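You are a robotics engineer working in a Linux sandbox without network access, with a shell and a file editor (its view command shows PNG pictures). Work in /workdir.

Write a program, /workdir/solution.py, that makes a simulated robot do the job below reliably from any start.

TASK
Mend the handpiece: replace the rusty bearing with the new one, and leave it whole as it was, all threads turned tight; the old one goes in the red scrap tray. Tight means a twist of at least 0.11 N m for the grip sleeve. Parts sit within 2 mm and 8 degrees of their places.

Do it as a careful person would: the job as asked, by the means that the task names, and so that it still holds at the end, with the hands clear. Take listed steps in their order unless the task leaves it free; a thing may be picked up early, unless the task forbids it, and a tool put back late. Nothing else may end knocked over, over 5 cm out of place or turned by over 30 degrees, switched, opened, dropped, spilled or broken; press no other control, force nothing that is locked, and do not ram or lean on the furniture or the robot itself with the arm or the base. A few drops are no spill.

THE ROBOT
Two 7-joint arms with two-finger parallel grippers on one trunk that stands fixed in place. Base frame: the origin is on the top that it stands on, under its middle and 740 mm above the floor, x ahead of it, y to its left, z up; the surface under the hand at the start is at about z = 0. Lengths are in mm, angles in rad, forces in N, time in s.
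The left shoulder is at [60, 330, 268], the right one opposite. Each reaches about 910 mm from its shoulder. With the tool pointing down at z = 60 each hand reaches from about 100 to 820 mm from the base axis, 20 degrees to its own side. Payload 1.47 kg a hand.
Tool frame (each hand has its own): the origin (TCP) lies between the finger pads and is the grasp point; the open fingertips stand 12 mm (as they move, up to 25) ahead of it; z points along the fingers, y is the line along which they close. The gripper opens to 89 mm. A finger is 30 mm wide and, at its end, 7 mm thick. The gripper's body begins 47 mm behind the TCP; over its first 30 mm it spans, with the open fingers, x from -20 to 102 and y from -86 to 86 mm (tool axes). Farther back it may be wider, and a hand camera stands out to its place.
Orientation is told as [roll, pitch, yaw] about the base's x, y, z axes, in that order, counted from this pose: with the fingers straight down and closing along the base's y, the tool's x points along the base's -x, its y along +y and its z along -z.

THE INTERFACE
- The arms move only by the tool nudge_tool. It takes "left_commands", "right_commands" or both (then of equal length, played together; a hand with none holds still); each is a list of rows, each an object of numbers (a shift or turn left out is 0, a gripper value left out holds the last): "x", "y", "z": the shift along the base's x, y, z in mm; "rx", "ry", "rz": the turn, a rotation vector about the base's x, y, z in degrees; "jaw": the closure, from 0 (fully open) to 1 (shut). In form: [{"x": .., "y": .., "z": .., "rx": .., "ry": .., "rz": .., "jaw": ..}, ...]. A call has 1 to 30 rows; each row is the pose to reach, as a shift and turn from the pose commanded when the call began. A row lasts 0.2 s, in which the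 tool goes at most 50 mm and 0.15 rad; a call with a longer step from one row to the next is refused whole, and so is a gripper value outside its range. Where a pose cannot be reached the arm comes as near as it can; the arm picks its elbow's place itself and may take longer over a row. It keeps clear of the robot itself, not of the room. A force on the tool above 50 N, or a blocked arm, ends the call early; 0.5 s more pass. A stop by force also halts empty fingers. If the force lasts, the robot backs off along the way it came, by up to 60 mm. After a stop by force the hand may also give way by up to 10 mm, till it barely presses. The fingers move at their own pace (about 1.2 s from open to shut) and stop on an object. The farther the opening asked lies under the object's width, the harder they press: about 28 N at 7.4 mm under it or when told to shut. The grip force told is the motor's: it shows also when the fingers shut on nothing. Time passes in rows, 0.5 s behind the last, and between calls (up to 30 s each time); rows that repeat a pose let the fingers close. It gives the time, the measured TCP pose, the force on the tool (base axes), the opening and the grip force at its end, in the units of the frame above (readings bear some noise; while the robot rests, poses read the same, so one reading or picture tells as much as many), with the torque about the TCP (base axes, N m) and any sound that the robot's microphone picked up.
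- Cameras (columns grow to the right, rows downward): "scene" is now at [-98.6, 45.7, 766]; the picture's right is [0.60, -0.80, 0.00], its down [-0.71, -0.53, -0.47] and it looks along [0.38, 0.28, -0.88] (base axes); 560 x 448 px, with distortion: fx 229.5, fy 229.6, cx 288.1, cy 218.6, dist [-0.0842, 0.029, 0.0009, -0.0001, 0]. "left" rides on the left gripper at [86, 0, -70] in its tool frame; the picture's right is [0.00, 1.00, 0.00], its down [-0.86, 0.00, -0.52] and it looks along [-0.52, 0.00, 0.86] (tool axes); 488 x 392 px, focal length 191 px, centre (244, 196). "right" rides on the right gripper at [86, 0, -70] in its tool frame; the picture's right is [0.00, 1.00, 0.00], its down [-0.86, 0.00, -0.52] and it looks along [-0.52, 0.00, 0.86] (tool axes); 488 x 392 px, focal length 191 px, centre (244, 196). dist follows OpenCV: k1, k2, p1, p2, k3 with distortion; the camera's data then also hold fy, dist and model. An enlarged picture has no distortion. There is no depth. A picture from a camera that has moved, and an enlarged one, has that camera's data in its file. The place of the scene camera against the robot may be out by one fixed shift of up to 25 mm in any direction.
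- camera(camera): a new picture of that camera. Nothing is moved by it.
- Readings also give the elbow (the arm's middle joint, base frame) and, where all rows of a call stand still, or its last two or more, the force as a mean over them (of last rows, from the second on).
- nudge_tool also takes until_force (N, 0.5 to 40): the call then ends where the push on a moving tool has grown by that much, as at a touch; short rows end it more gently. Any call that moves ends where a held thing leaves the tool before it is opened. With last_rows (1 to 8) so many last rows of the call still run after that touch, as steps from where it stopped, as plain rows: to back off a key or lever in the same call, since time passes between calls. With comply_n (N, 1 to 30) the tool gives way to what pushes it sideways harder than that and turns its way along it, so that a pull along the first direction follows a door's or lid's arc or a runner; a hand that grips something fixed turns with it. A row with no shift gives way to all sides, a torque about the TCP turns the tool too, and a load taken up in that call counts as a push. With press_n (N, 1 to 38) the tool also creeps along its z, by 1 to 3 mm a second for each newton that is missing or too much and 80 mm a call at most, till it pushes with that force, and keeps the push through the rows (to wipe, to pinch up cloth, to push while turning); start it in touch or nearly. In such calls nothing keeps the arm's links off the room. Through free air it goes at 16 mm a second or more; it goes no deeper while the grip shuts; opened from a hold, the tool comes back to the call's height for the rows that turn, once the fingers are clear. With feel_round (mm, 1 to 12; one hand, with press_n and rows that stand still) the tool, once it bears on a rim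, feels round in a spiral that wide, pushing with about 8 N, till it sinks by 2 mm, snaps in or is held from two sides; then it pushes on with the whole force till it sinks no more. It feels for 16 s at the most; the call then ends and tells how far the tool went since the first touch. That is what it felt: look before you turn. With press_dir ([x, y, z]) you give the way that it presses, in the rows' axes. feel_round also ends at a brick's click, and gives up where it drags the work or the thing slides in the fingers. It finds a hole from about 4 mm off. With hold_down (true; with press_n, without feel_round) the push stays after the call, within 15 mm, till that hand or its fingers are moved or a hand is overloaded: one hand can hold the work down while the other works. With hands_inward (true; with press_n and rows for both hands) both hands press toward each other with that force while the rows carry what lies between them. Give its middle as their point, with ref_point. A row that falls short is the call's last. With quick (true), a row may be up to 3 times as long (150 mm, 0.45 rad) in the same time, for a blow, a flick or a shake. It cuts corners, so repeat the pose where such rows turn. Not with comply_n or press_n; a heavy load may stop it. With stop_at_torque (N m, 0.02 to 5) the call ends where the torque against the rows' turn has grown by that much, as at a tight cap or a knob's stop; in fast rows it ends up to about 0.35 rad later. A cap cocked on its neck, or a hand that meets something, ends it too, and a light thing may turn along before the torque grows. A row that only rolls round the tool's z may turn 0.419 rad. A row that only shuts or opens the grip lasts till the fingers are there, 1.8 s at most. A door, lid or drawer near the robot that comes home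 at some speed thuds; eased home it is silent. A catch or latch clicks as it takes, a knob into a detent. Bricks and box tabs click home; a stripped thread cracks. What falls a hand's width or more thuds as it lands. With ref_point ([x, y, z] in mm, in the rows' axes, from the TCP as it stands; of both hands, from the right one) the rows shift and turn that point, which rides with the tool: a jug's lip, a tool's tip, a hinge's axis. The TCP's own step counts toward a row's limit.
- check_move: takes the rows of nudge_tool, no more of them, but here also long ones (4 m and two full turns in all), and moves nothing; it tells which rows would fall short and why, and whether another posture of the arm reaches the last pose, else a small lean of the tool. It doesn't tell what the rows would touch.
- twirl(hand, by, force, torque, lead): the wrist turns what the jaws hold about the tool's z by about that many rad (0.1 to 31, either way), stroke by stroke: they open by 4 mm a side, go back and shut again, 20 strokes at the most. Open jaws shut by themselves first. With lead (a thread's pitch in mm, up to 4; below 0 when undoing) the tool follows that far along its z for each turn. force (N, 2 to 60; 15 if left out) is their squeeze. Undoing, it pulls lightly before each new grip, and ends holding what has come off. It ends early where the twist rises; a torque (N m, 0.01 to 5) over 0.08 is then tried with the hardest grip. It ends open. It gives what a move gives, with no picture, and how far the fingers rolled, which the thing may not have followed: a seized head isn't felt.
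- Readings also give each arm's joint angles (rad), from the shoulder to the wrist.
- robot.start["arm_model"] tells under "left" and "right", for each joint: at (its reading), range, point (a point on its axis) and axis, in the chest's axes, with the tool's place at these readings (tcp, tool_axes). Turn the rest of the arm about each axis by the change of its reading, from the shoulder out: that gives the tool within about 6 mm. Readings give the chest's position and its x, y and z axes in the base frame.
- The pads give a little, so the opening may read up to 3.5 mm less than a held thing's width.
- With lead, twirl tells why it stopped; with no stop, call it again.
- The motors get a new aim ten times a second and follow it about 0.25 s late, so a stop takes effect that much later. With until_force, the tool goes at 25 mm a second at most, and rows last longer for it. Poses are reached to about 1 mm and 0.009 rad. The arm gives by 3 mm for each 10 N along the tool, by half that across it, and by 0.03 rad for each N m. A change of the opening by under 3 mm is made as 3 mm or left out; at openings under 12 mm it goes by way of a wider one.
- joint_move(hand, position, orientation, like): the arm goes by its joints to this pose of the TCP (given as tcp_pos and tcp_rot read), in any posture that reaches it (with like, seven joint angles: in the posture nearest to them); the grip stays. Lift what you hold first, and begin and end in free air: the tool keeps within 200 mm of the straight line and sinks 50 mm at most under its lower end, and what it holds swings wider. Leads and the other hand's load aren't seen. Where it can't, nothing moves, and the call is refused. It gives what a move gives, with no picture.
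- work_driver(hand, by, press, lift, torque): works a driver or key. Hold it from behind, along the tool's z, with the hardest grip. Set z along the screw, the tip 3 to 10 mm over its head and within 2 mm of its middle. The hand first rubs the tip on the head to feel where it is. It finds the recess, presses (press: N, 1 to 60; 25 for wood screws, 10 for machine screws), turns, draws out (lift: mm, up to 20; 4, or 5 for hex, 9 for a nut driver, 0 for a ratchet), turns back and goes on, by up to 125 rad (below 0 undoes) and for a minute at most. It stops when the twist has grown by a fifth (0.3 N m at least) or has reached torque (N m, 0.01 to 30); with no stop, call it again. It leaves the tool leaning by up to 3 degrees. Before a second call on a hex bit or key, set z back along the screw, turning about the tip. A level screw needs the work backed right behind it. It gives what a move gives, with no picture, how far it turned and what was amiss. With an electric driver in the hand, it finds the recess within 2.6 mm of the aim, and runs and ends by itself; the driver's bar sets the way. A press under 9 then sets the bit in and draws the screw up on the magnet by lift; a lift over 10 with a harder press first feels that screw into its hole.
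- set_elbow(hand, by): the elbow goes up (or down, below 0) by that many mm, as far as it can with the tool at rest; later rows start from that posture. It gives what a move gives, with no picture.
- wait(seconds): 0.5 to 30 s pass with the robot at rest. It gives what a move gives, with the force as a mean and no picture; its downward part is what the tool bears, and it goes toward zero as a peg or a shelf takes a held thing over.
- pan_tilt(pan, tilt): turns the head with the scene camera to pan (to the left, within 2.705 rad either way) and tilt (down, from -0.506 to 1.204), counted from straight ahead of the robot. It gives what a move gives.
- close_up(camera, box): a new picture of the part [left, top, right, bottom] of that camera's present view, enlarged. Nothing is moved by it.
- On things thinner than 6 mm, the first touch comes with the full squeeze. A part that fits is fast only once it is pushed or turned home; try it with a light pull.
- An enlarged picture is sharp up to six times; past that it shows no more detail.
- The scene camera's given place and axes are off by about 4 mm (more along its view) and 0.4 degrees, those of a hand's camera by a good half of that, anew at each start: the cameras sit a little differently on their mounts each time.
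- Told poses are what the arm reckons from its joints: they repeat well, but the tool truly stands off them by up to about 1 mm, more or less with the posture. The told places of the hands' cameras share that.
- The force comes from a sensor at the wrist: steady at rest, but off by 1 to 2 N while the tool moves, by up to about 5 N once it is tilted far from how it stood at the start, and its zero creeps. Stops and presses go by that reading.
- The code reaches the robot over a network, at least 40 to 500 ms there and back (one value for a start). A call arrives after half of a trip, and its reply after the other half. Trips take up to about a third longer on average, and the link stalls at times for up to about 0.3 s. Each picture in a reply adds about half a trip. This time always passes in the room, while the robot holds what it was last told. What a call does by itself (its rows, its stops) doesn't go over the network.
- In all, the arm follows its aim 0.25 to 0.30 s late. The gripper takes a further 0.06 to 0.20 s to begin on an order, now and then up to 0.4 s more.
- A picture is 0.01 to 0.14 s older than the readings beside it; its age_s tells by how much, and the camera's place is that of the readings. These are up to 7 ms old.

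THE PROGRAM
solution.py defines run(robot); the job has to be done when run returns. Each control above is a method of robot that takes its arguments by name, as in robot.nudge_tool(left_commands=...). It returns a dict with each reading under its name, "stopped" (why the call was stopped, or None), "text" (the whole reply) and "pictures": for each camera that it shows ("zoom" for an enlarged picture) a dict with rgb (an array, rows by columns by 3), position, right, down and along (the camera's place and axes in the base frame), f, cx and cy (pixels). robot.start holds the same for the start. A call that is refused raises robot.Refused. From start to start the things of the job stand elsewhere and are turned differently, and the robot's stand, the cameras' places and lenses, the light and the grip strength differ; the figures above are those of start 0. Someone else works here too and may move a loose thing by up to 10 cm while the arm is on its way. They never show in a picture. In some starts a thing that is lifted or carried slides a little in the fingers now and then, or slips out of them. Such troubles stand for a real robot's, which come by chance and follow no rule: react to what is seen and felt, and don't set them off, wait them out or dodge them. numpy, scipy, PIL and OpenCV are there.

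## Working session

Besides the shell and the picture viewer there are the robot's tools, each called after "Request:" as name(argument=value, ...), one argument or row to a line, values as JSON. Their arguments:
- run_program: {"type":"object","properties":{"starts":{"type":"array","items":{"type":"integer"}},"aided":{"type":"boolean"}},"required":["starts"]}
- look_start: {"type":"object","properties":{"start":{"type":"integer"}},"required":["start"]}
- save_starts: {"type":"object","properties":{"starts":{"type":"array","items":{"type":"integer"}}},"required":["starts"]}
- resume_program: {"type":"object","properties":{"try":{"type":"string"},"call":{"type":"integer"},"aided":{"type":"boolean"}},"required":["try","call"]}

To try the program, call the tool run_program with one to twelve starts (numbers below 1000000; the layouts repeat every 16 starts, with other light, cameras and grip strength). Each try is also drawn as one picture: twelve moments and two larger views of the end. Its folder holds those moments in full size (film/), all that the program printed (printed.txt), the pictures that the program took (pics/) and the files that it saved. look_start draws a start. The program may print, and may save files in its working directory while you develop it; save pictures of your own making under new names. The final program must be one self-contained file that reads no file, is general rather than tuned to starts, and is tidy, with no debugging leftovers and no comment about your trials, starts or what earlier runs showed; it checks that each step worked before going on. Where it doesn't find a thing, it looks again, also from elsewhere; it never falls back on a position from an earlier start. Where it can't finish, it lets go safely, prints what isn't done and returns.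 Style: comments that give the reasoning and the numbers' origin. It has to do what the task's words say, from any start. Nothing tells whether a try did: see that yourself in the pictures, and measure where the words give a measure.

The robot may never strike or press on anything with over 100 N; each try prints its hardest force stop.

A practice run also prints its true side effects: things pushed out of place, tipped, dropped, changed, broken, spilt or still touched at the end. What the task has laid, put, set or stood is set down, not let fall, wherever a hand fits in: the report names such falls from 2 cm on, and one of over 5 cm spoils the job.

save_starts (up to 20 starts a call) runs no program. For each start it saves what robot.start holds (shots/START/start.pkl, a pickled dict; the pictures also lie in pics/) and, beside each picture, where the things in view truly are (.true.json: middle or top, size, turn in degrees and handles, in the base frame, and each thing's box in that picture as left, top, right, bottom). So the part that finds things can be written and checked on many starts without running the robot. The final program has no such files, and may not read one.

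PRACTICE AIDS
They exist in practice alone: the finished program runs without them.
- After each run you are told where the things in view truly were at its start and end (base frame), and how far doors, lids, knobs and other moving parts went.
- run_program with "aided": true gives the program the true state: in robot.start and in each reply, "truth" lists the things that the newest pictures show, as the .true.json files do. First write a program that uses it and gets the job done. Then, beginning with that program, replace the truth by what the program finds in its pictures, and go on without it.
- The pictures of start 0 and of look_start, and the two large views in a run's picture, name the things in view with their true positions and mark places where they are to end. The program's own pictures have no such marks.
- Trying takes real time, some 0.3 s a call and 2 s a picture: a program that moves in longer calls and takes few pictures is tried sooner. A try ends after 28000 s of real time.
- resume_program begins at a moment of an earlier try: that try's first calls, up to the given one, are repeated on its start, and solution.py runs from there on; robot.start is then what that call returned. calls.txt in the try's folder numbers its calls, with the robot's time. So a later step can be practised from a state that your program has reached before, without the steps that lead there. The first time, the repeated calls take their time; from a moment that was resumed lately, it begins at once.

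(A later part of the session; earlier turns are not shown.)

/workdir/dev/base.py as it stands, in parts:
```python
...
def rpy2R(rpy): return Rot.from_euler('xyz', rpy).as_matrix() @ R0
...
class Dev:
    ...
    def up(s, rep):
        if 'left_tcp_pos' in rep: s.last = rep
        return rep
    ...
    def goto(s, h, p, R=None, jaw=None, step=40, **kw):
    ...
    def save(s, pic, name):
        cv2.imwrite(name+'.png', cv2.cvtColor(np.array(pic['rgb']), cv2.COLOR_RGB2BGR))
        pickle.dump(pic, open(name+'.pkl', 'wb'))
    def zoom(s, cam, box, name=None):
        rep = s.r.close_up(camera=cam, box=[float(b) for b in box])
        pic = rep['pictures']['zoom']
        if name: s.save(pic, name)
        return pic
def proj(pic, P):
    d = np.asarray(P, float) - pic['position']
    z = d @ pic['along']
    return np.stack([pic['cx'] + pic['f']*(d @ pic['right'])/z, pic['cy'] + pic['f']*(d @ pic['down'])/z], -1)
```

Request:
run_program(
  starts=[0],
  aided=true,
)

```text
start 0: the program ran to its end; ended at 6 s after 14 calls; force stops 0; side effects: none; picture: runs/002_start0/film.png
truly, at the start (base frame, mm): new bearing middle [158.0, 237.0, 21.0], turned -82.0 degrees; trimming bur middle [265.0, 172.0, 169.0], turned -90.0 degrees; grip sleeve middle [265.0, 172.0, 118.0], turned -90.0 degrees; dust cap middle [265.0, 172.0, 156.0], turned -90.0 degrees; scrap top [225.0, 88.0, 4.0], turned -18.0 degrees; red scrap tray middle [225.0, 88.0, 10.0], turned -18.0 degrees; yellow lower cast middle [249.0, -57.0, 17.0], turned -90.0 degrees; handpiece leaflet middle [584.0, 172.0, 133.0], turned -90.0 degrees
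truly, at the end (base frame, mm): new bearing middle [158.0, 237.0, 21.0], turned -82.0 degrees; trimming bur middle [265.0, 172.0, 169.0], turned -90.0 degrees; grip sleeve middle [265.0, 172.0, 118.0], turned -90.0 degrees; dust cap middle [265.0, 172.0, 156.0], turned -90.0 degrees; scrap top [225.0, 88.0, 4.0], turned -18.0 degrees; handpiece leaflet middle [584.0, 172.0, 133.0], turned -90.0 degrees; red scrap tray middle [225.0, 88.0, 10.0], turned -18.0 degrees; parts board middle [177.0, 218.0, 13.0], turned -82.0 degrees; yellow lower cast middle [249.0, -57.0, 17.0], turned -90.0 degrees; upper articulator frame middle [403.0, -100.0, 10.0], turned -90.0 degrees; black mounting plate middle [250.0, -152.0, 7.0], turned -90.0 degrees

left_force: [0.0, 0.0, -0.1]
left_wrist_torque: [0.0, 0.01, 0.01]
left_opening: 88.7
left_grasp_force: 0.0
left_joint angles: [-0.963, -0.738, 0.307, 1.981, 0.215, 1.869, 2.473]
left_elbow: [-17.9, 189.0, 518.1]
right_tcp_pos: [329.7, -100.3, 427.2]
right_tcp_rot: [0.002, 0.0, -0.002]
right_force: [0.0, -0.1, -0.4]
right_wrist_torque: [0.03, -0.01, 0.0]
right_opening: 88.7
right_grasp_force: 0.1
right_joint angles: [0.773, -0.361, -0.051, 1.826, -0.017, 1.676, -2.417]
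right_elbow: [23.3, -370.1, 561.0]
right joints allow a turn about the tool's z of: [6.283, -0.698]
chest position: [-0.0, -0.1, 268.0]
chest axes: [[1.0, -0.0001, 0.0], [0.0001, 1.0, 0.0], [0.0, 0.0, 1.0]]
head pan, tilt: [0.639, 1.084] []
time_s: 2.9
left_tcp_pos: [290.7, 412.8, 444.3]
left_tcp_rot: [0.0, 0.002, 0.0]
left_force: [0.1, 0.0, -0.1]
left_wrist_torque: [-0.01, 0.02, 0.0]
left_opening: 88.7
left_grasp_force: 0.0
left_joint angles: [-0.963, -0.738, 0.307, 1.981, 0.215, 1.869, 2.473]
left_elbow: [-17.9, 189.0, 518.1]
right_tcp_pos: [329.7, -100.1, 427.0]
right_tcp_rot: [0.0, 0.0, 0.0]
right_force: [-0.1, -0.1, -0.3]
right_wrist_torque: [0.03, -0.02, 0.01]
right_opening: 88.7
right_grasp_force: 0.0
right_joint angles: [0.773, -0.36, -0.051, 1.826, -0.017, 1.676, -2.417]
right_elbow: [23.3, -370.1, 561.0]
chest position: [-0.0, -0.1, 268.0]
chest axes: [[1.0, 0.0, 0.0], [0.0, 1.0, 0.0], [0.0, 0.0, 1.0]]
head pan, tilt: [0.201, 0.798] []
[283.03665023 214.62450076]
time_s: 5.3
left_tcp_pos: [379.8, 172.0, 329.5]
left_tcp_rot: [0.005, -0.295, 0.003]
left_force: [0.5, 0.0, -0.1]
left_wrist_torque: [0.01, 0.07, 0.01]
left_opening: 88.7
left_grasp_force: 0.1
left_joint angles: [-0.803, -1.159, 0.785, 2.325, 0.789, 1.484, 2.899]
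left_elbow: [-88.9, 122.1, 419.9]
right_tcp_pos: [329.6, -100.2, 427.0]
right_tcp_rot: [0.0, 0.0, 0.0]
right_force: [0.1, -0.1, -0.2]
right_wrist_torque: [0.02, 0.01, 0.0]
right_opening: 88.7
right_grasp_force: 0.0
right_joint angles: [0.773, -0.361, -0.051, 1.826, -0.017, 1.676, -2.417]
right_elbow: [23.3, -370.1, 561.0]
left joints allow a turn about the tool's z of: [6.283, -0.175]
chest position: [-0.0, -0.1, 268.0]
chest axes: [[1.0, 0.0, 0.0], [0.0, 1.0, 0.0], [0.0, 0.0, 1.0]]
head pan, tilt: [0.201, 0.798]
{'position': array([278.2, 172.3, 371.6]), 'right': array([-9.0e-04,  1.0e+00,  2.6e-03]), 'down': array([ 0.6674, -0.0014,  0.7448]), 'along': array([ 0.7448,  0.0025, -0.6674]), 'f': 831.8, 'cx': 575.0, 'cy': 306.6, 'age_s': 0.11, 'rgb': (392, 488, 3)}
```

```bash
cd /workdir; ls -R runs/002_start0; cat runs/002_start0/calls.txt; cat > dev/mont.py <<'EOF'
import sys
from PIL import Image, ImageDraw
out=sys.argv[1]; cols=int(sys.argv[2]); fs=sys.argv[3:]
ims=[Image.open(f).convert('RGB') for f in fs]
w=max(i.width for i in ims); h=max(i.height for i in ims)
W=Image.new('RGB',(w*cols,h*((len(ims)+cols-1)//cols)))
for k,(i,f) in enumerate(zip(ims,fs)):
    ImageDraw.Draw(i).text((3,3),'/'.join(f.split('/')[-3:]),fill=(255,255,0))
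    W.paste(i,(w*(k%cols),h*(k//cols)))
W.save(out)
EOF
cd runs/002_start0; python3 ../../dev/mont.py /workdir/pics/m.png 4 leaf00.png leaf01.png leaf02.png leaf03.png leaf10.png leaf11.png leaf12.png leaf13.png leaf.png leafl.png
```

```text
runs/002_start0:
calls.txt
film
film.png
leaf.pkl
leaf.png
leaf00.pkl
leaf00.png
leaf01.pkl
leaf01.png
leaf02.pkl
leaf02.png
leaf03.pkl
leaf03.png
leaf10.pkl
leaf10.png
leaf11.pkl
leaf11.png
leaf12.pkl
leaf12.png
leaf13.pkl
leaf13.png
leafl.pkl
leafl.png
pics
printed.txt
solution.py

runs/002_start0/film:
00_0s.png
01_0s.png
02_0s.png
03_3s.png
04_3s.png
05_3s.png
06_3s.png
07_3s.png
08_3s.png
09_6s.png
10_6s.png
11_6s.png

runs/002_start0/pics:
000_left.json
000_left.png
000_right.json
000_right.png
000_scene.json
000_scene.png
003_scene.json
003_scene.png
004_zoom.json
004_zoom.png
006_left.json
006_left.png
007_zoom.json
007_zoom.png
008_zoom.json
008_zoom.png
009_zoom.json
009_zoom.png
010_zoom.json
010_zoom.png
011_zoom.json
011_zoom.png
012_zoom.json
012_zoom.png
013_zoom.json
013_zoom.png
014_zoom.json
014_zoom.png
1 1.6 s nudge_tool
2 2.9 s pan_tilt
3 3.0 s camera
4 3.1 s close_up
5 5.3 s nudge_tool
6 5.4 s camera
7 5.5 s close_up
8 5.6 s close_up
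9 5.7 s close_up
10 5.8 s close_up
11 5.9 s close_up
12 6.0 s close_up
13 6.2 s close_up
14 6.3 s close_up
```

View /workdir/pics/m.png

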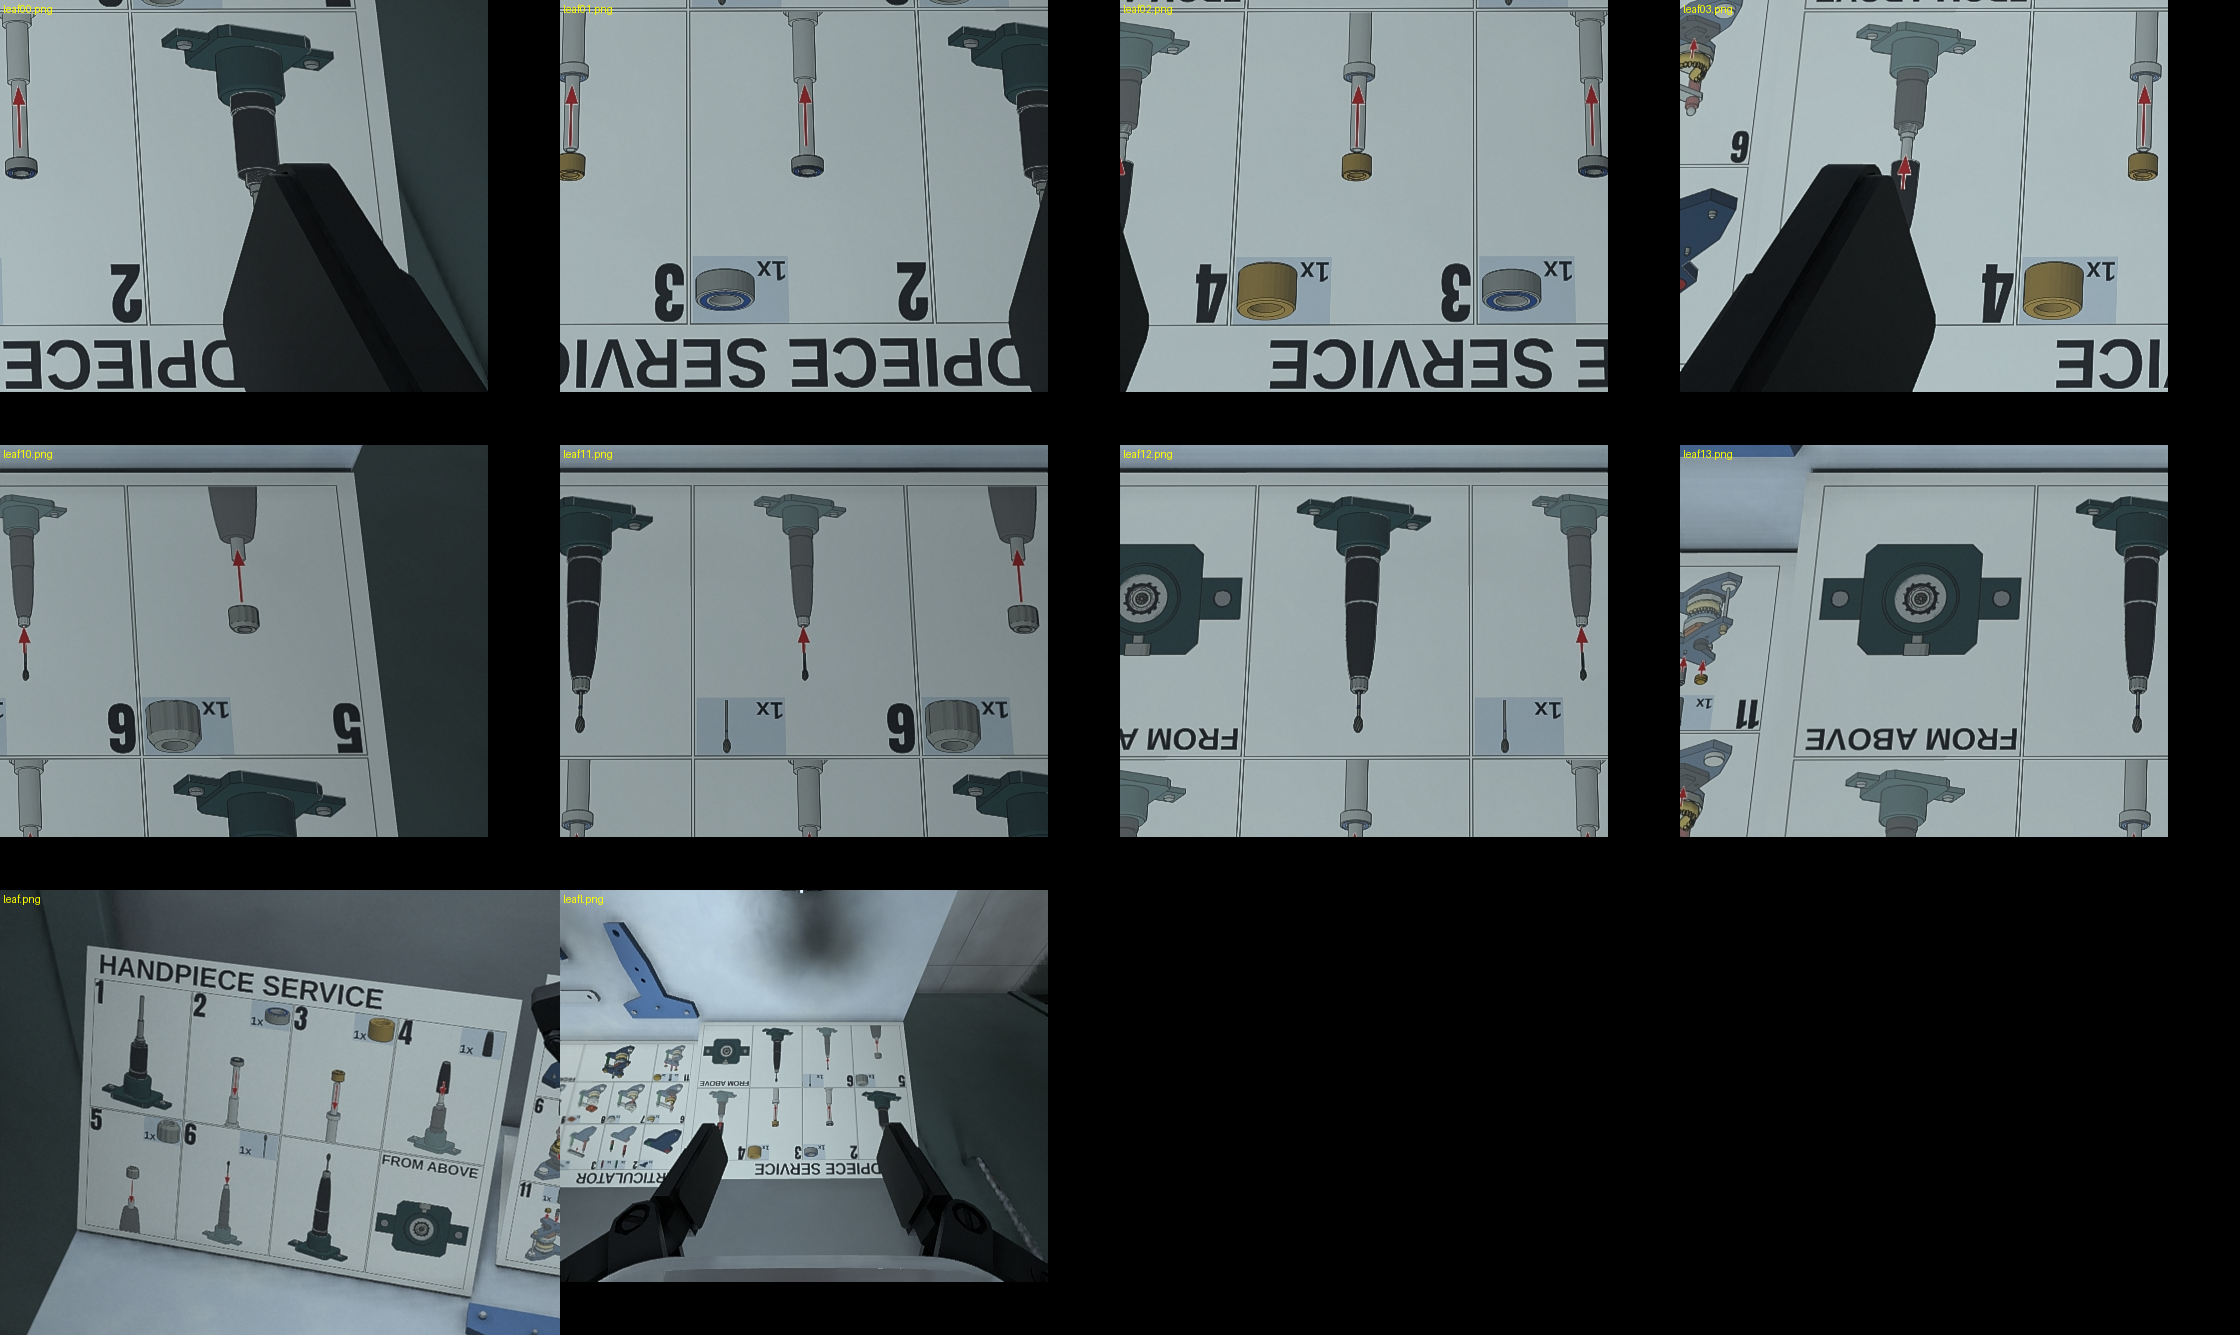

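```bash
cd /workdir; cat dev/base.py > solution.py; cat >> solution.py <<'EOF'
def zat(d, cam, P, half, name):
    pic = d.r.camera(camera=cam)['pictures'][cam]
    c = proj(pic, P)
    return d.zoom(cam, [c[0]-half*1.245, c[1]-half, c[0]+half*1.245, c[1]+half], name)
def run(robot):
    d = Dev(robot)
    print(robot.start['truth'])
    rep = d.goto('right', [330, -200, 427])
    rep = d.goto('left', [290, 230, 300], rpy2R([0,0,0]))
    print(rep['text'])
    rep = d.goto('left', [290, 172, 240], rpy2R([0,0,0]))
    zat(d,'left',[265,172,150],60,'a0')
    zat(d,'left',[265,172,170],33,'a1')
    rep = d.goto('left', [290, 250, 240], rpy2R([0,0,0]))
    zat(d,'left',[177,218,20],45,'a2')
    rep = d.goto('left', [230, 250, 100], rpy2R([0,0,0]))
    print(rep['text'])
    zat(d,'left',[177,218,20],70,'a3')
    zat(d,'left',[158,237,20],33,'a4')
    zat(d,'left',[265,172,60],70,'a5')
    rep = d.goto('left', [230, 250, 260], rpy2R([0,0,0]))
    rep = d.goto('left', [330, 330, 260], rpy2R([0,0,0]))
    # right hand level, from the right side
    R = rpy2R([0,0,0])
    rep = d.goto('right', [330, 20, 200], rpy2R([0.7,0,0]))
    print(rep['text'])
    rep = d.goto('right', [330, 90, 150], rpy2R([1.2,0,0]))
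    print(rep['text'])
    zat(d,'right',[265,172,100],140,'a6')
    zat(d,'right',[265,172,165],50,'a7')
    zat(d,'right',[265,172,115],50,'a8')
    zat(d,'right',[265,172,50],50,'a9')
    zat(d,'right',[177,218,15],33,'a10')
    print(robot.camera(camera='right')['truth'])
EOF
```

```text
(no output)
```

Request:
run_program(
  starts=[0],
  aided=true,
)

```text
start 0: the program crashed; ended at 16 s after 23 calls; force stops 0; side effects: none; picture: runs/003_start0/film.png
truly, at the start (base frame, mm): new bearing middle [158.0, 237.0, 21.0], turned -82.0 degrees; trimming bur middle [265.0, 172.0, 169.0], turned -90.0 degrees; grip sleeve middle [265.0, 172.0, 118.0], turned -90.0 degrees; dust cap middle [265.0, 172.0, 156.0], turned -90.0 degrees; scrap top [225.0, 88.0, 4.0], turned -18.0 degrees; red scrap tray middle [225.0, 88.0, 10.0], turned -18.0 degrees; yellow lower cast middle [249.0, -57.0, 17.0], turned -90.0 degrees; handpiece leaflet middle [584.0, 172.0, 133.0], turned -90.0 degrees
truly, at the end (base frame, mm): new bearing middle [158.0, 237.0, 21.0], turned -82.0 degrees; trimming bur middle [265.0, 172.0, 169.0], turned -90.0 degrees; grip sleeve middle [265.0, 172.0, 118.0], turned -90.0 degrees; dust cap middle [265.0, 172.0, 156.0], turned -90.0 degrees; scrap top [225.0, 88.0, 4.0], turned -18.0 degrees; red scrap tray middle [225.0, 88.0, 10.0], turned -18.0 degrees; yellow lower cast middle [249.0, -57.0, 17.0], turned -90.0 degrees; parts board middle [177.0, 218.0, 13.0], turned -82.0 degrees; upper articulator frame middle [403.0, -100.0, 10.0], turned -90.0 degrees; handpiece leaflet middle [584.0, 172.0, 133.0], turned -90.0 degrees; black mounting plate middle [250.0, -152.0, 7.0], turned -90.0 degrees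; lower articulator frame middle [300.0, -270.0, 14.0], turned -90.0 degrees
p_pos: [330.3, 330.7, 260.0]
left_tcp_rot: [0.0, 0.0, -0.003]
left_force: [0.1, 0.2, -0.1]
left_wrist_torque: [-0.03, 0.02, 0.0]
left_opening: 88.7
left_grasp_force: 0.0
left_joint angles: [-0.679, -0.855, 0.503, 2.546, 0.377, 1.398, 2.738]
left_elbow: [-72.8, 190.0, 495.0]
right_tcp_pos: [330.1, 19.5, 200.9]
right_tcp_rot: [0.695, 0.0, -0.002]
right_force: [-1.6, 0.9, 1.2]
right_wrist_torque: [-0.2, -0.18, -0.16]
right_opening: 88.7
right_grasp_force: 0.1
right_joint angles: [1.299, -0.333, -0.49, 2.616, 0.829, 0.431, -3.046]
right_elbow: [69.9, -386.9, 560.0]
right joints allow a turn about the tool's z of: [6.283, -1.396]
chest position: [-0.0, -0.1, 268.0]
chest axes: [[1.0, 0.0, 0.0], [0.0, 1.0, 0.0], [0.0, 0.0, 1.0]]
head pan, tilt: [0.639, 1.084]
time_s: 15.9
left_tcp_pos: [330.2, 330.7, 260.0]
left_tcp_rot: [0.0, 0.002, -0.002]
left_force: [0.1, 0.2, -0.1]
left_wrist_torque: [-0.03, 0.02, 0.01]
left_opening: 88.7
left_grasp_force: 0.0
left_joint angles: [-0.679, -0.855, 0.503, 2.546, 0.377, 1.398, 2.738]
left_elbow: [-73.0, 191.0, 495.1]
right_tcp_pos: [329.8, 90.4, 148.9]
right_tcp_rot: [1.203, -0.002, 0.0]
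right_force: [-2.5, 1.0, 2.7]
right_wrist_torque: [-0.43, -0.15, -0.34]
right_opening: 88.7
right_grasp_force: 0.1
right_joint angles: [2.459, -1.241, -1.73, 2.69, 0.093, -0.382, -3.081]
right_elbow: [310.0, -466.1, 355.0]
right joints allow a turn about the tool's z of: [6.283, -1.396]
chest position: [-0.0, -0.1, 268.0]
chest axes: [[1.0, 0.0001, 0.0], [-0.0001, 1.0, 0.0], [0.0, 0.0, 1.0]]
head pan, tilt: [0.639, 1.084]
Traceback (most recent call last):
  File "solution.py", line 70, in run
    zat(d,'right',[265,172,100],140,'a6')
    ~~~^^^^^^^^^^^^^^^^^^^^^^^^^^^^^^^^^^
  File "solution.py", line 45, in zat
    return d.zoom(cam, [c[0]-half*1.245, c[1]-half, c[0]+half*1.245, c[1]+half], name)
           ~~~~~~^^^^^^^^^^^^^^^^^^^^^^^^^^^^^^^^^^^^^^^^^^^^^^^^^^^^^^^^^^^^^^^^^^^^^
  File "solution.py", line 34, in zoom
    rep = s.r.close_up(camera=cam, box=[float(b) for b in box])
Refused: -28.50791069947357 is not a number from 0 to 392
```

```bash
cd /workdir; head -5 runs/003_start0/printed.txt | cut -c1-600; cd runs/003_start0; ls pics; python3 ../../dev/mont.py /workdir/pics/m.png 3 a0.png a1.png a2.png a3.png a4.png a5.png pics/023_right.png pics/015_left.png
```

```text
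[{'name': 'new bearing', 'centre': [158.0, 237.0, 21.0], 'size': [13.0, 12.0, 5.0], 'yaw': -82.0, 'tilt': 0, 'foot_top_z': [18.0, 23.0]}, {'name': 'trimming bur', 'centre': [265.0, 172.0, 169.0], 'size': [6.0, 6.0, 52.0], 'yaw': -90.0, 'tilt': 0, 'foot_top_z': [143.0, 195.0]}, {'name': 'grip sleeve', 'centre': [265.0, 172.0, 118.0], 'size': [25.0, 24.0, 64.0], 'yaw': -90.0, 'tilt': 0, 'foot_top_z': [86.0, 150.0]}, {'name': 'dust cap', 'centre': [265.0, 172.0, 156.0], 'size': [13.0, 13.0, 10.0], 'yaw': -90.0, 'tilt': 0, 'foot_top_z': [151.0, 161.0]}, {'name': 'scrap', 'top': [225.0, 88.0, 4.0],
time_s: 3.9
left_tcp_pos: [289.6, 230.0, 299.4]
left_tcp_rot: [0.004, 0.001, 0.0]
left_force: [-0.1, 0.0, 0.1]
000_left.json
000_left.png
000_right.json
000_right.png
000_scene.json
000_scene.png
005_left.json
005_left.png
006_zoom.json
006_zoom.png
007_left.json
007_left.png
008_zoom.json
008_zoom.png
010_left.json
010_left.png
011_zoom.json
011_zoom.png
013_left.json
013_left.png
014_zoom.json
014_zoom.png
015_left.json
015_left.png
016_zoom.json
016_zoom.png
017_left.json
017_left.png
018_zoom.json
018_zoom.png
025_right.json
025_right.pngTraceback (most recent call last):
  File "/workdir/runs/003_start0/../../dev/mont.py", line 4, in <module>
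    ims=[Image.open(f).convert('RGB') for f in fs]
         ~~~~~~~~~~^^^
    fp = builtins.open(filename, "rb")
FileNotFoundError: [Errno 2] No such file or directory: 'pics/023_right.png'
```

View /workdir/pics/m.png

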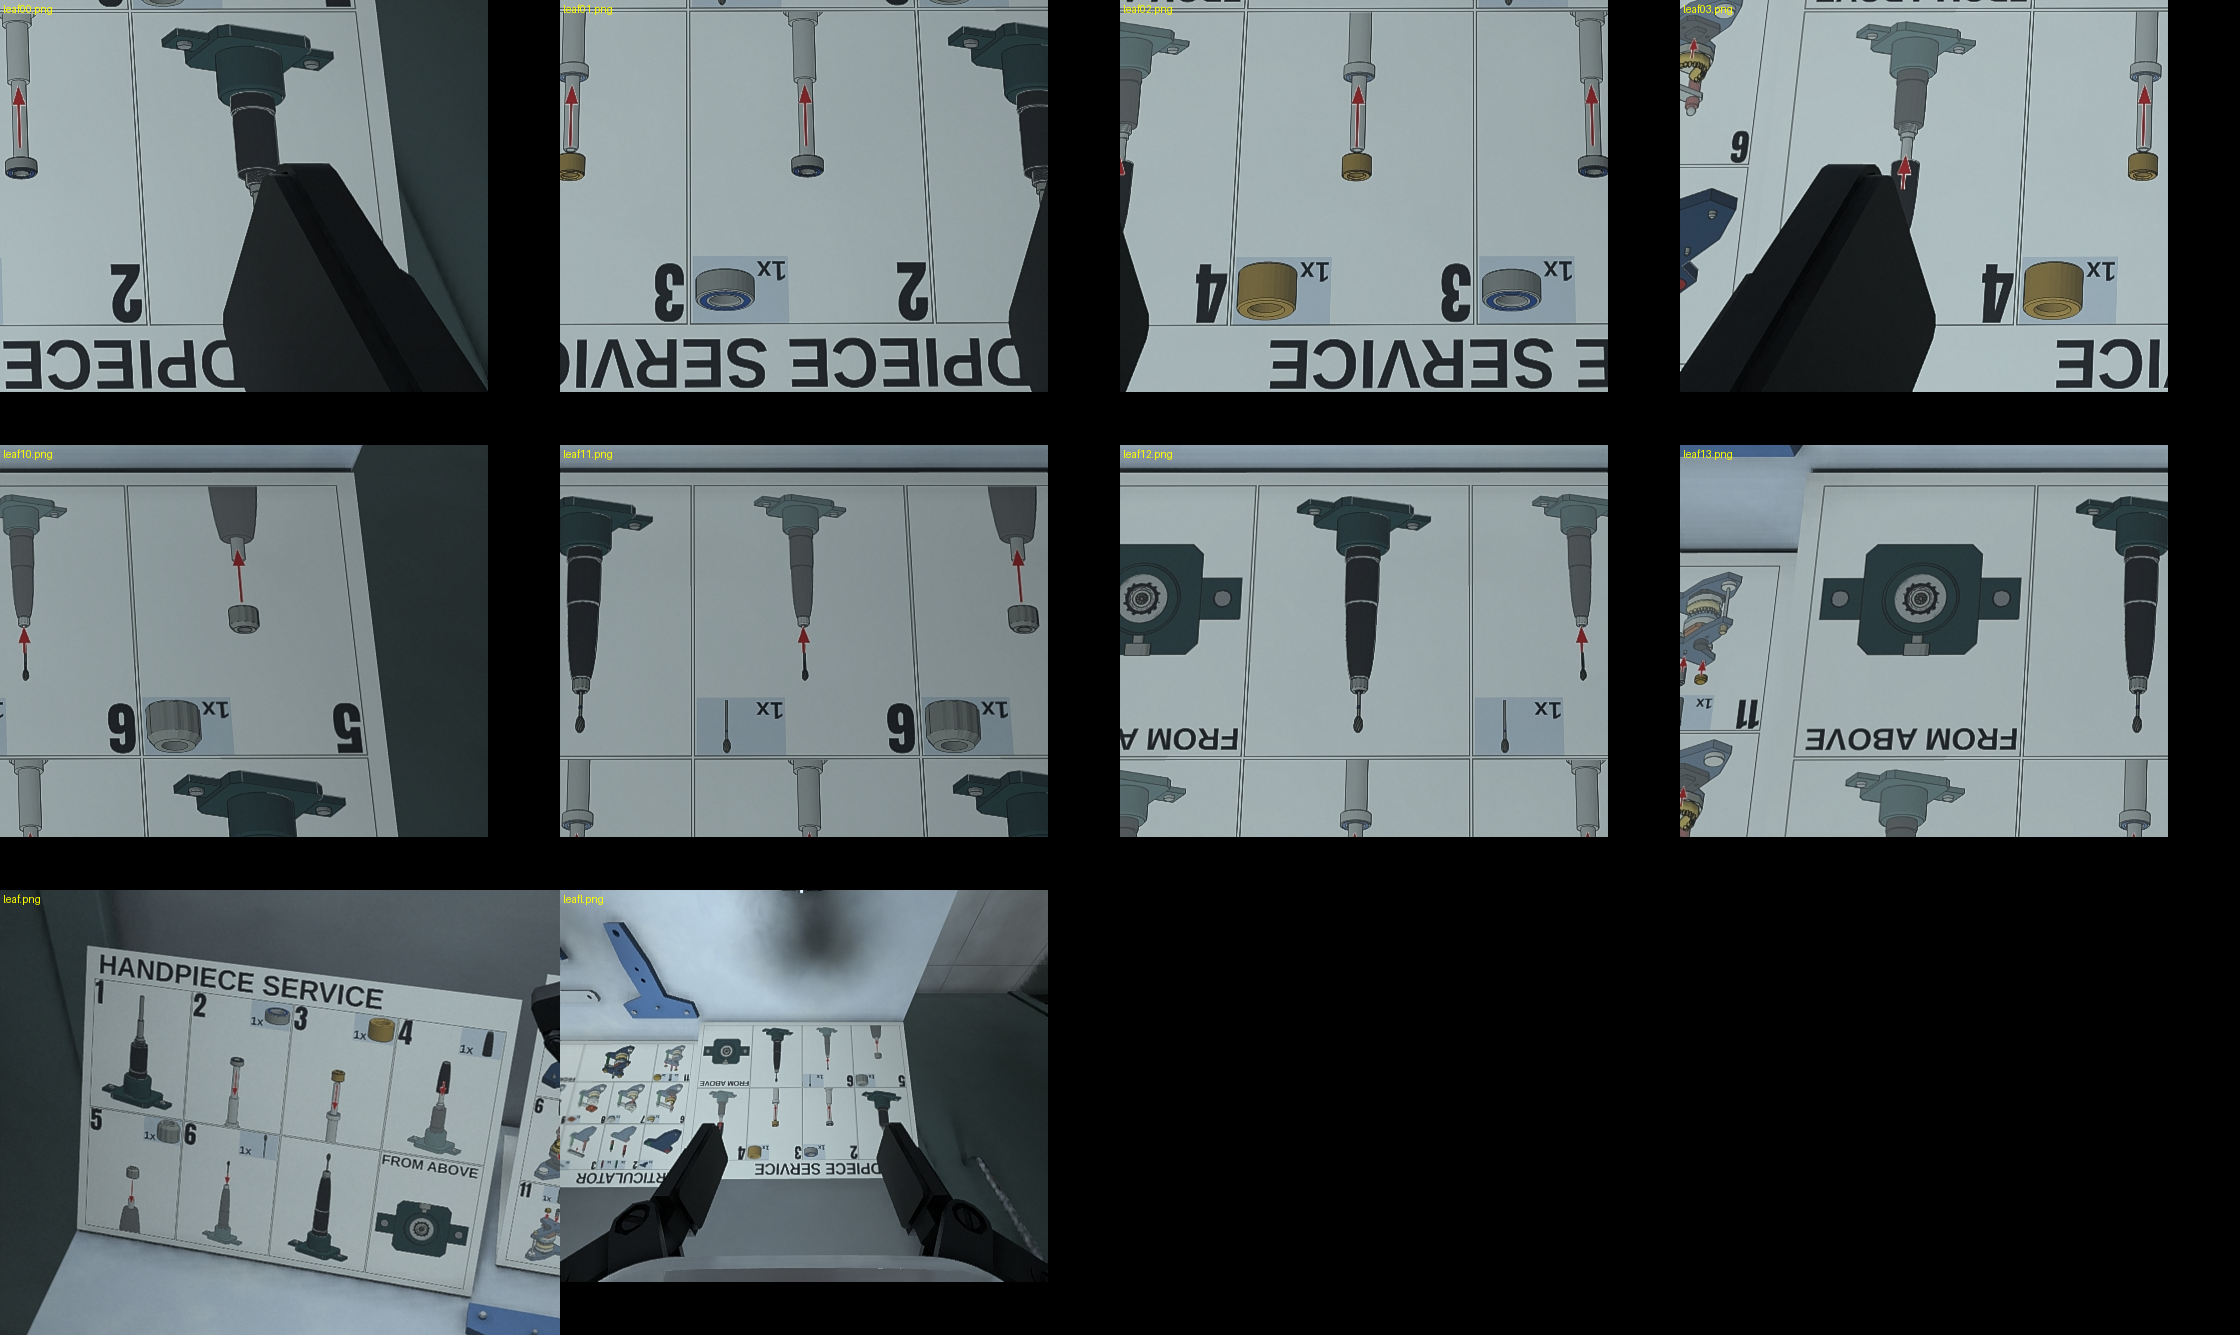

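```bash
cd /workdir/runs/003_start0; python3 ../../dev/mont.py /workdir/pics/m.png 4 a0.png a1.png a2.png a3.png a4.png a5.png pics/025_right.png pics/015_left.png
```

```text
(no output)
```

View /workdir/pics/m.png

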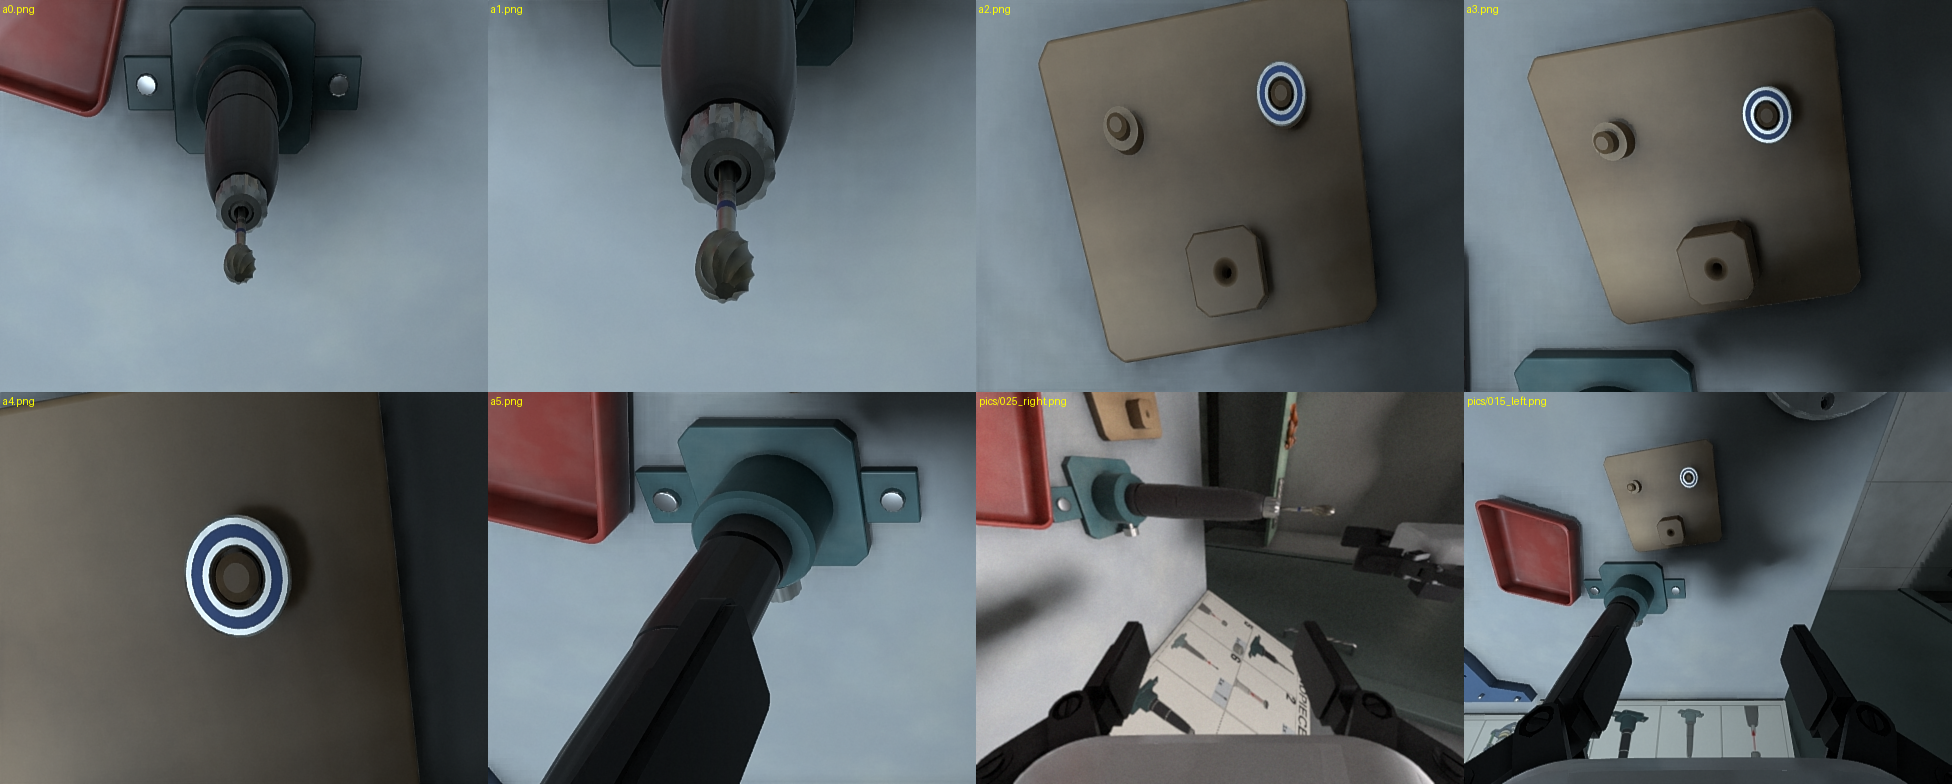

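```bash
cd /workdir; cat >> dev/base.py <<'EOF'
def zat(d, cam, P, half, name):
    pic = d.full.get(cam) if False else d.r.camera(camera=cam)['pictures'][cam]
    c = proj(pic, P)
    hw = half*488/392
    x = min(max(c[0], hw), 488-hw); y = min(max(c[1], half), 392-half)
    return d.zoom(cam, [x-hw, y-half, x+hw, y+half], name)
def brief(tag, rep, h='left'):
    print(tag, 't', rep['time_s'], 'p', rep[h+'_tcp_pos'], 'r', rep[h+'_tcp_rot'], 'F', rep[h+'_force'], 'T', rep[h+'_wrist_torque'], 'op', rep[h+'_opening'], 'g', rep[h+'_grasp_force'], 'stop', rep['stopped'])
    for l in rep['text'].split('\n'):
        if not l.startswith(('time_s','left_','right_','chest','head pan')): print('     |', l)
def tr(rep, names=None):
    for t in rep.get('truth', []):
        if 'leaflet' in t['name'] or 'articul' in t['name'] or 'cast' in t['name'] or 'plate' in t['name']: continue
        print('     *', t['name'], t.get('centre', t.get('top')), t['size'], t['yaw'], t.get('tilt'), t.get('foot_top_z'))
def Rz(a): return Rot.from_rotvec([0,0,a]).as_matrix()
def Rx(a): return Rot.from_rotvec([a,0,0]).as_matrix()
def Ry(a): return Rot.from_rotvec([0,a,0]).as_matrix()
EOF
cat dev/base.py > solution.py; cat >> solution.py <<'EOF'
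def run(robot):
    d = Dev(robot)
    brief('r', d.goto('right', [330, -100, 400]), 'right')
    R = Rx(0.8) @ rpy2R([0,0,np.pi/2])
    brief('r', d.goto('right', [290, -40, 260], rpy2R([0,0,np.pi/2])), 'right')
    brief('r', d.goto('right', [265, 60, 160], R), 'right')
    zat(d,'right',[265,172,100],110,'a0')
    zat(d,'right',[265,172,172],33,'a1')
    zat(d,'right',[265,172,120],40,'a2')
    zat(d,'right',[265,172,60],40,'a3')
    zat(d,'right',[177,218,15],40,'a4')
    brief('l', d.goto('left', [265, 172, 260], rpy2R([0,0,np.pi/2])))
    brief('l', d.goto('left', [265, 172, 235]))
    for k,j in enumerate([0,0.5,0.7,0.85,1.0]):
        brief('jaw %s'%j, d.up(robot.nudge_tool(left_commands=[{'jaw':j}])))
        zat(d,'right',[265,172,240],60,'j%d'%k)
        zat(d,'left',[265,172,222],60 if k>1 else 100,'k%d'%k)
EOF
```

```text
(no output)
```

Request:
run_program(
  starts=[0],
  aided=true,
)

```text
start 0: the program ran to its end; ended at 20 s after 40 calls; force stops 0; side effects: none; picture: runs/004_start0/film.png
truly, at the start (base frame, mm): new bearing middle [158.0, 237.0, 21.0], turned -82.0 degrees; trimming bur middle [265.0, 172.0, 169.0], turned -90.0 degrees; grip sleeve middle [265.0, 172.0, 118.0], turned -90.0 degrees; dust cap middle [265.0, 172.0, 156.0], turned -90.0 degrees; scrap top [225.0, 88.0, 4.0], turned -18.0 degrees; red scrap tray middle [225.0, 88.0, 10.0], turned -18.0 degrees; yellow lower cast middle [249.0, -57.0, 17.0], turned -90.0 degrees; handpiece leaflet middle [584.0, 172.0, 133.0], turned -90.0 degrees
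truly, at the end (base frame, mm): new bearing middle [158.0, 237.0, 21.0], turned -82.0 degrees; trimming bur middle [265.0, 172.0, 169.0], turned -90.0 degrees; grip sleeve middle [265.0, 172.0, 118.0], turned -90.0 degrees; dust cap middle [265.0, 172.0, 156.0], turned -90.0 degrees; scrap top [225.0, 88.0, 4.0], turned -18.0 degrees; red scrap tray middle [225.0, 88.0, 10.0], turned -18.0 degrees; parts board middle [177.0, 218.0, 13.0], turned -82.0 degrees; black mounting plate middle [250.0, -152.0, 7.0], turned -90.0 degrees; upper articulator frame middle [403.0, -100.0, 10.0], turned -90.0 degrees; handpiece leaflet middle [584.0, 172.0, 133.0], turned -90.0 degrees; lower articulator frame middle [300.0, -270.0, 14.0], turned -90.0 degrees
r t 2.2 p [329.8, -99.3, 399.9] r [0.0, 0.0, 0.0] F [0.3, -0.2, 0.0] T [0.04, 0.05, 0.0] op 88.7 g 0.1 stop None
     | right joints allow a turn about the tool's z of: [6.283, -0.698]
r t 6.0 p [290.2, -40.9, 261.2] r [0.002, 0.002, 1.571] F [0.0, -0.5, -0.1] T [0.08, -0.01, -0.01] op 88.7 g 0.2 stop None
     | right joints allow a turn about the tool's z of: [6.283, -0.349]
r t 7.9 p [264.8, 59.3, 159.8] r [-0.002, -0.806, 1.567] F [-1.3, 1.1, 1.1] T [-0.24, -0.13, -0.14] op 88.7 g 0.0 stop None
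     | right joints allow a turn about the tool's z of: [5.934, -0.175]
l t 11.3 p [273.9, 249.5, 318.6] r [0.004, 0.0, 1.063] F [-0.1, 0.0, 0.0] T [0.0, -0.01, 0.01] op 88.7 g 0.0 stop None
     | left hand out of reach, approached as far as the arm can: row 9 (row 9: the arm would meet the other arm; short by 22.0 mm and 0.122 rad)
     | left joints allow a turn about the tool's z of: [0.524, 0.0]
l t 12.2 p [273.7, 249.5, 319.1] r [0.003, 0.0, 1.059] F [-0.1, 0.1, 0.0] T [0.0, -0.02, 0.0] op 88.7 g 0.0 stop None
     | left hand out of reach, approached as far as the arm can: row 1 (row 1: the arm would meet the other arm; short by 38.0 mm and 0.0 rad)
     | left joints allow a turn about the tool's z of: [0.524, 0.0]
jaw 0 t 13.0 p [273.7, 249.5, 319.1] r [0.003, 0.0, 1.059] F [-0.2, 0.1, 0.0] T [-0.01, -0.02, 0.0] op 88.7 g 0.1 stop None
     | left joints allow a turn about the tool's z of: [0.524, 0.0]
jaw 0.5 t 15.0 p [273.7, 249.5, 319.0] r [0.003, 0.0, 1.059] F [-0.1, 0.0, 0.1] T [-0.01, 0.0, 0.0] op 43.9 g 0.0 stop None
     | left joints allow a turn about the tool's z of: [0.524, 0.0]
jaw 0.7 t 16.6 p [273.7, 249.5, 319.0] r [0.003, 0.0, 1.059] F [-0.1, 0.0, 0.0] T [-0.01, 0.0, 0.02] op 25.9 g 0.1 stop None
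     | left joints allow a turn about the tool's z of: [0.524, 0.0]
jaw 0.85 t 18.4 p [273.7, 249.5, 318.9] r [0.003, 0.0, 1.059] F [-0.2, 0.1, -0.1] T [-0.02, -0.02, 0.0] op 13.1 g 0.0 stop None
     | left joints allow a turn about the tool's z of: [0.524, 0.0]
jaw 1.0 t 20.0 p [273.7, 249.5, 318.9] r [0.003, 0.0, 1.061] F [-0.1, 0.1, 0.0] T [-0.01, -0.02, 0.01] op 0.0 g 21.5 stop None
     | left joints allow a turn about the tool's z of: [0.524, 0.0]
```

```bash
cd /workdir/runs/004_start0; python3 ../../dev/mont.py /workdir/pics/m.png 4 a0.png a1.png a2.png a3.png a4.png j0.png film/11*.png
```

```text
(no output)
```

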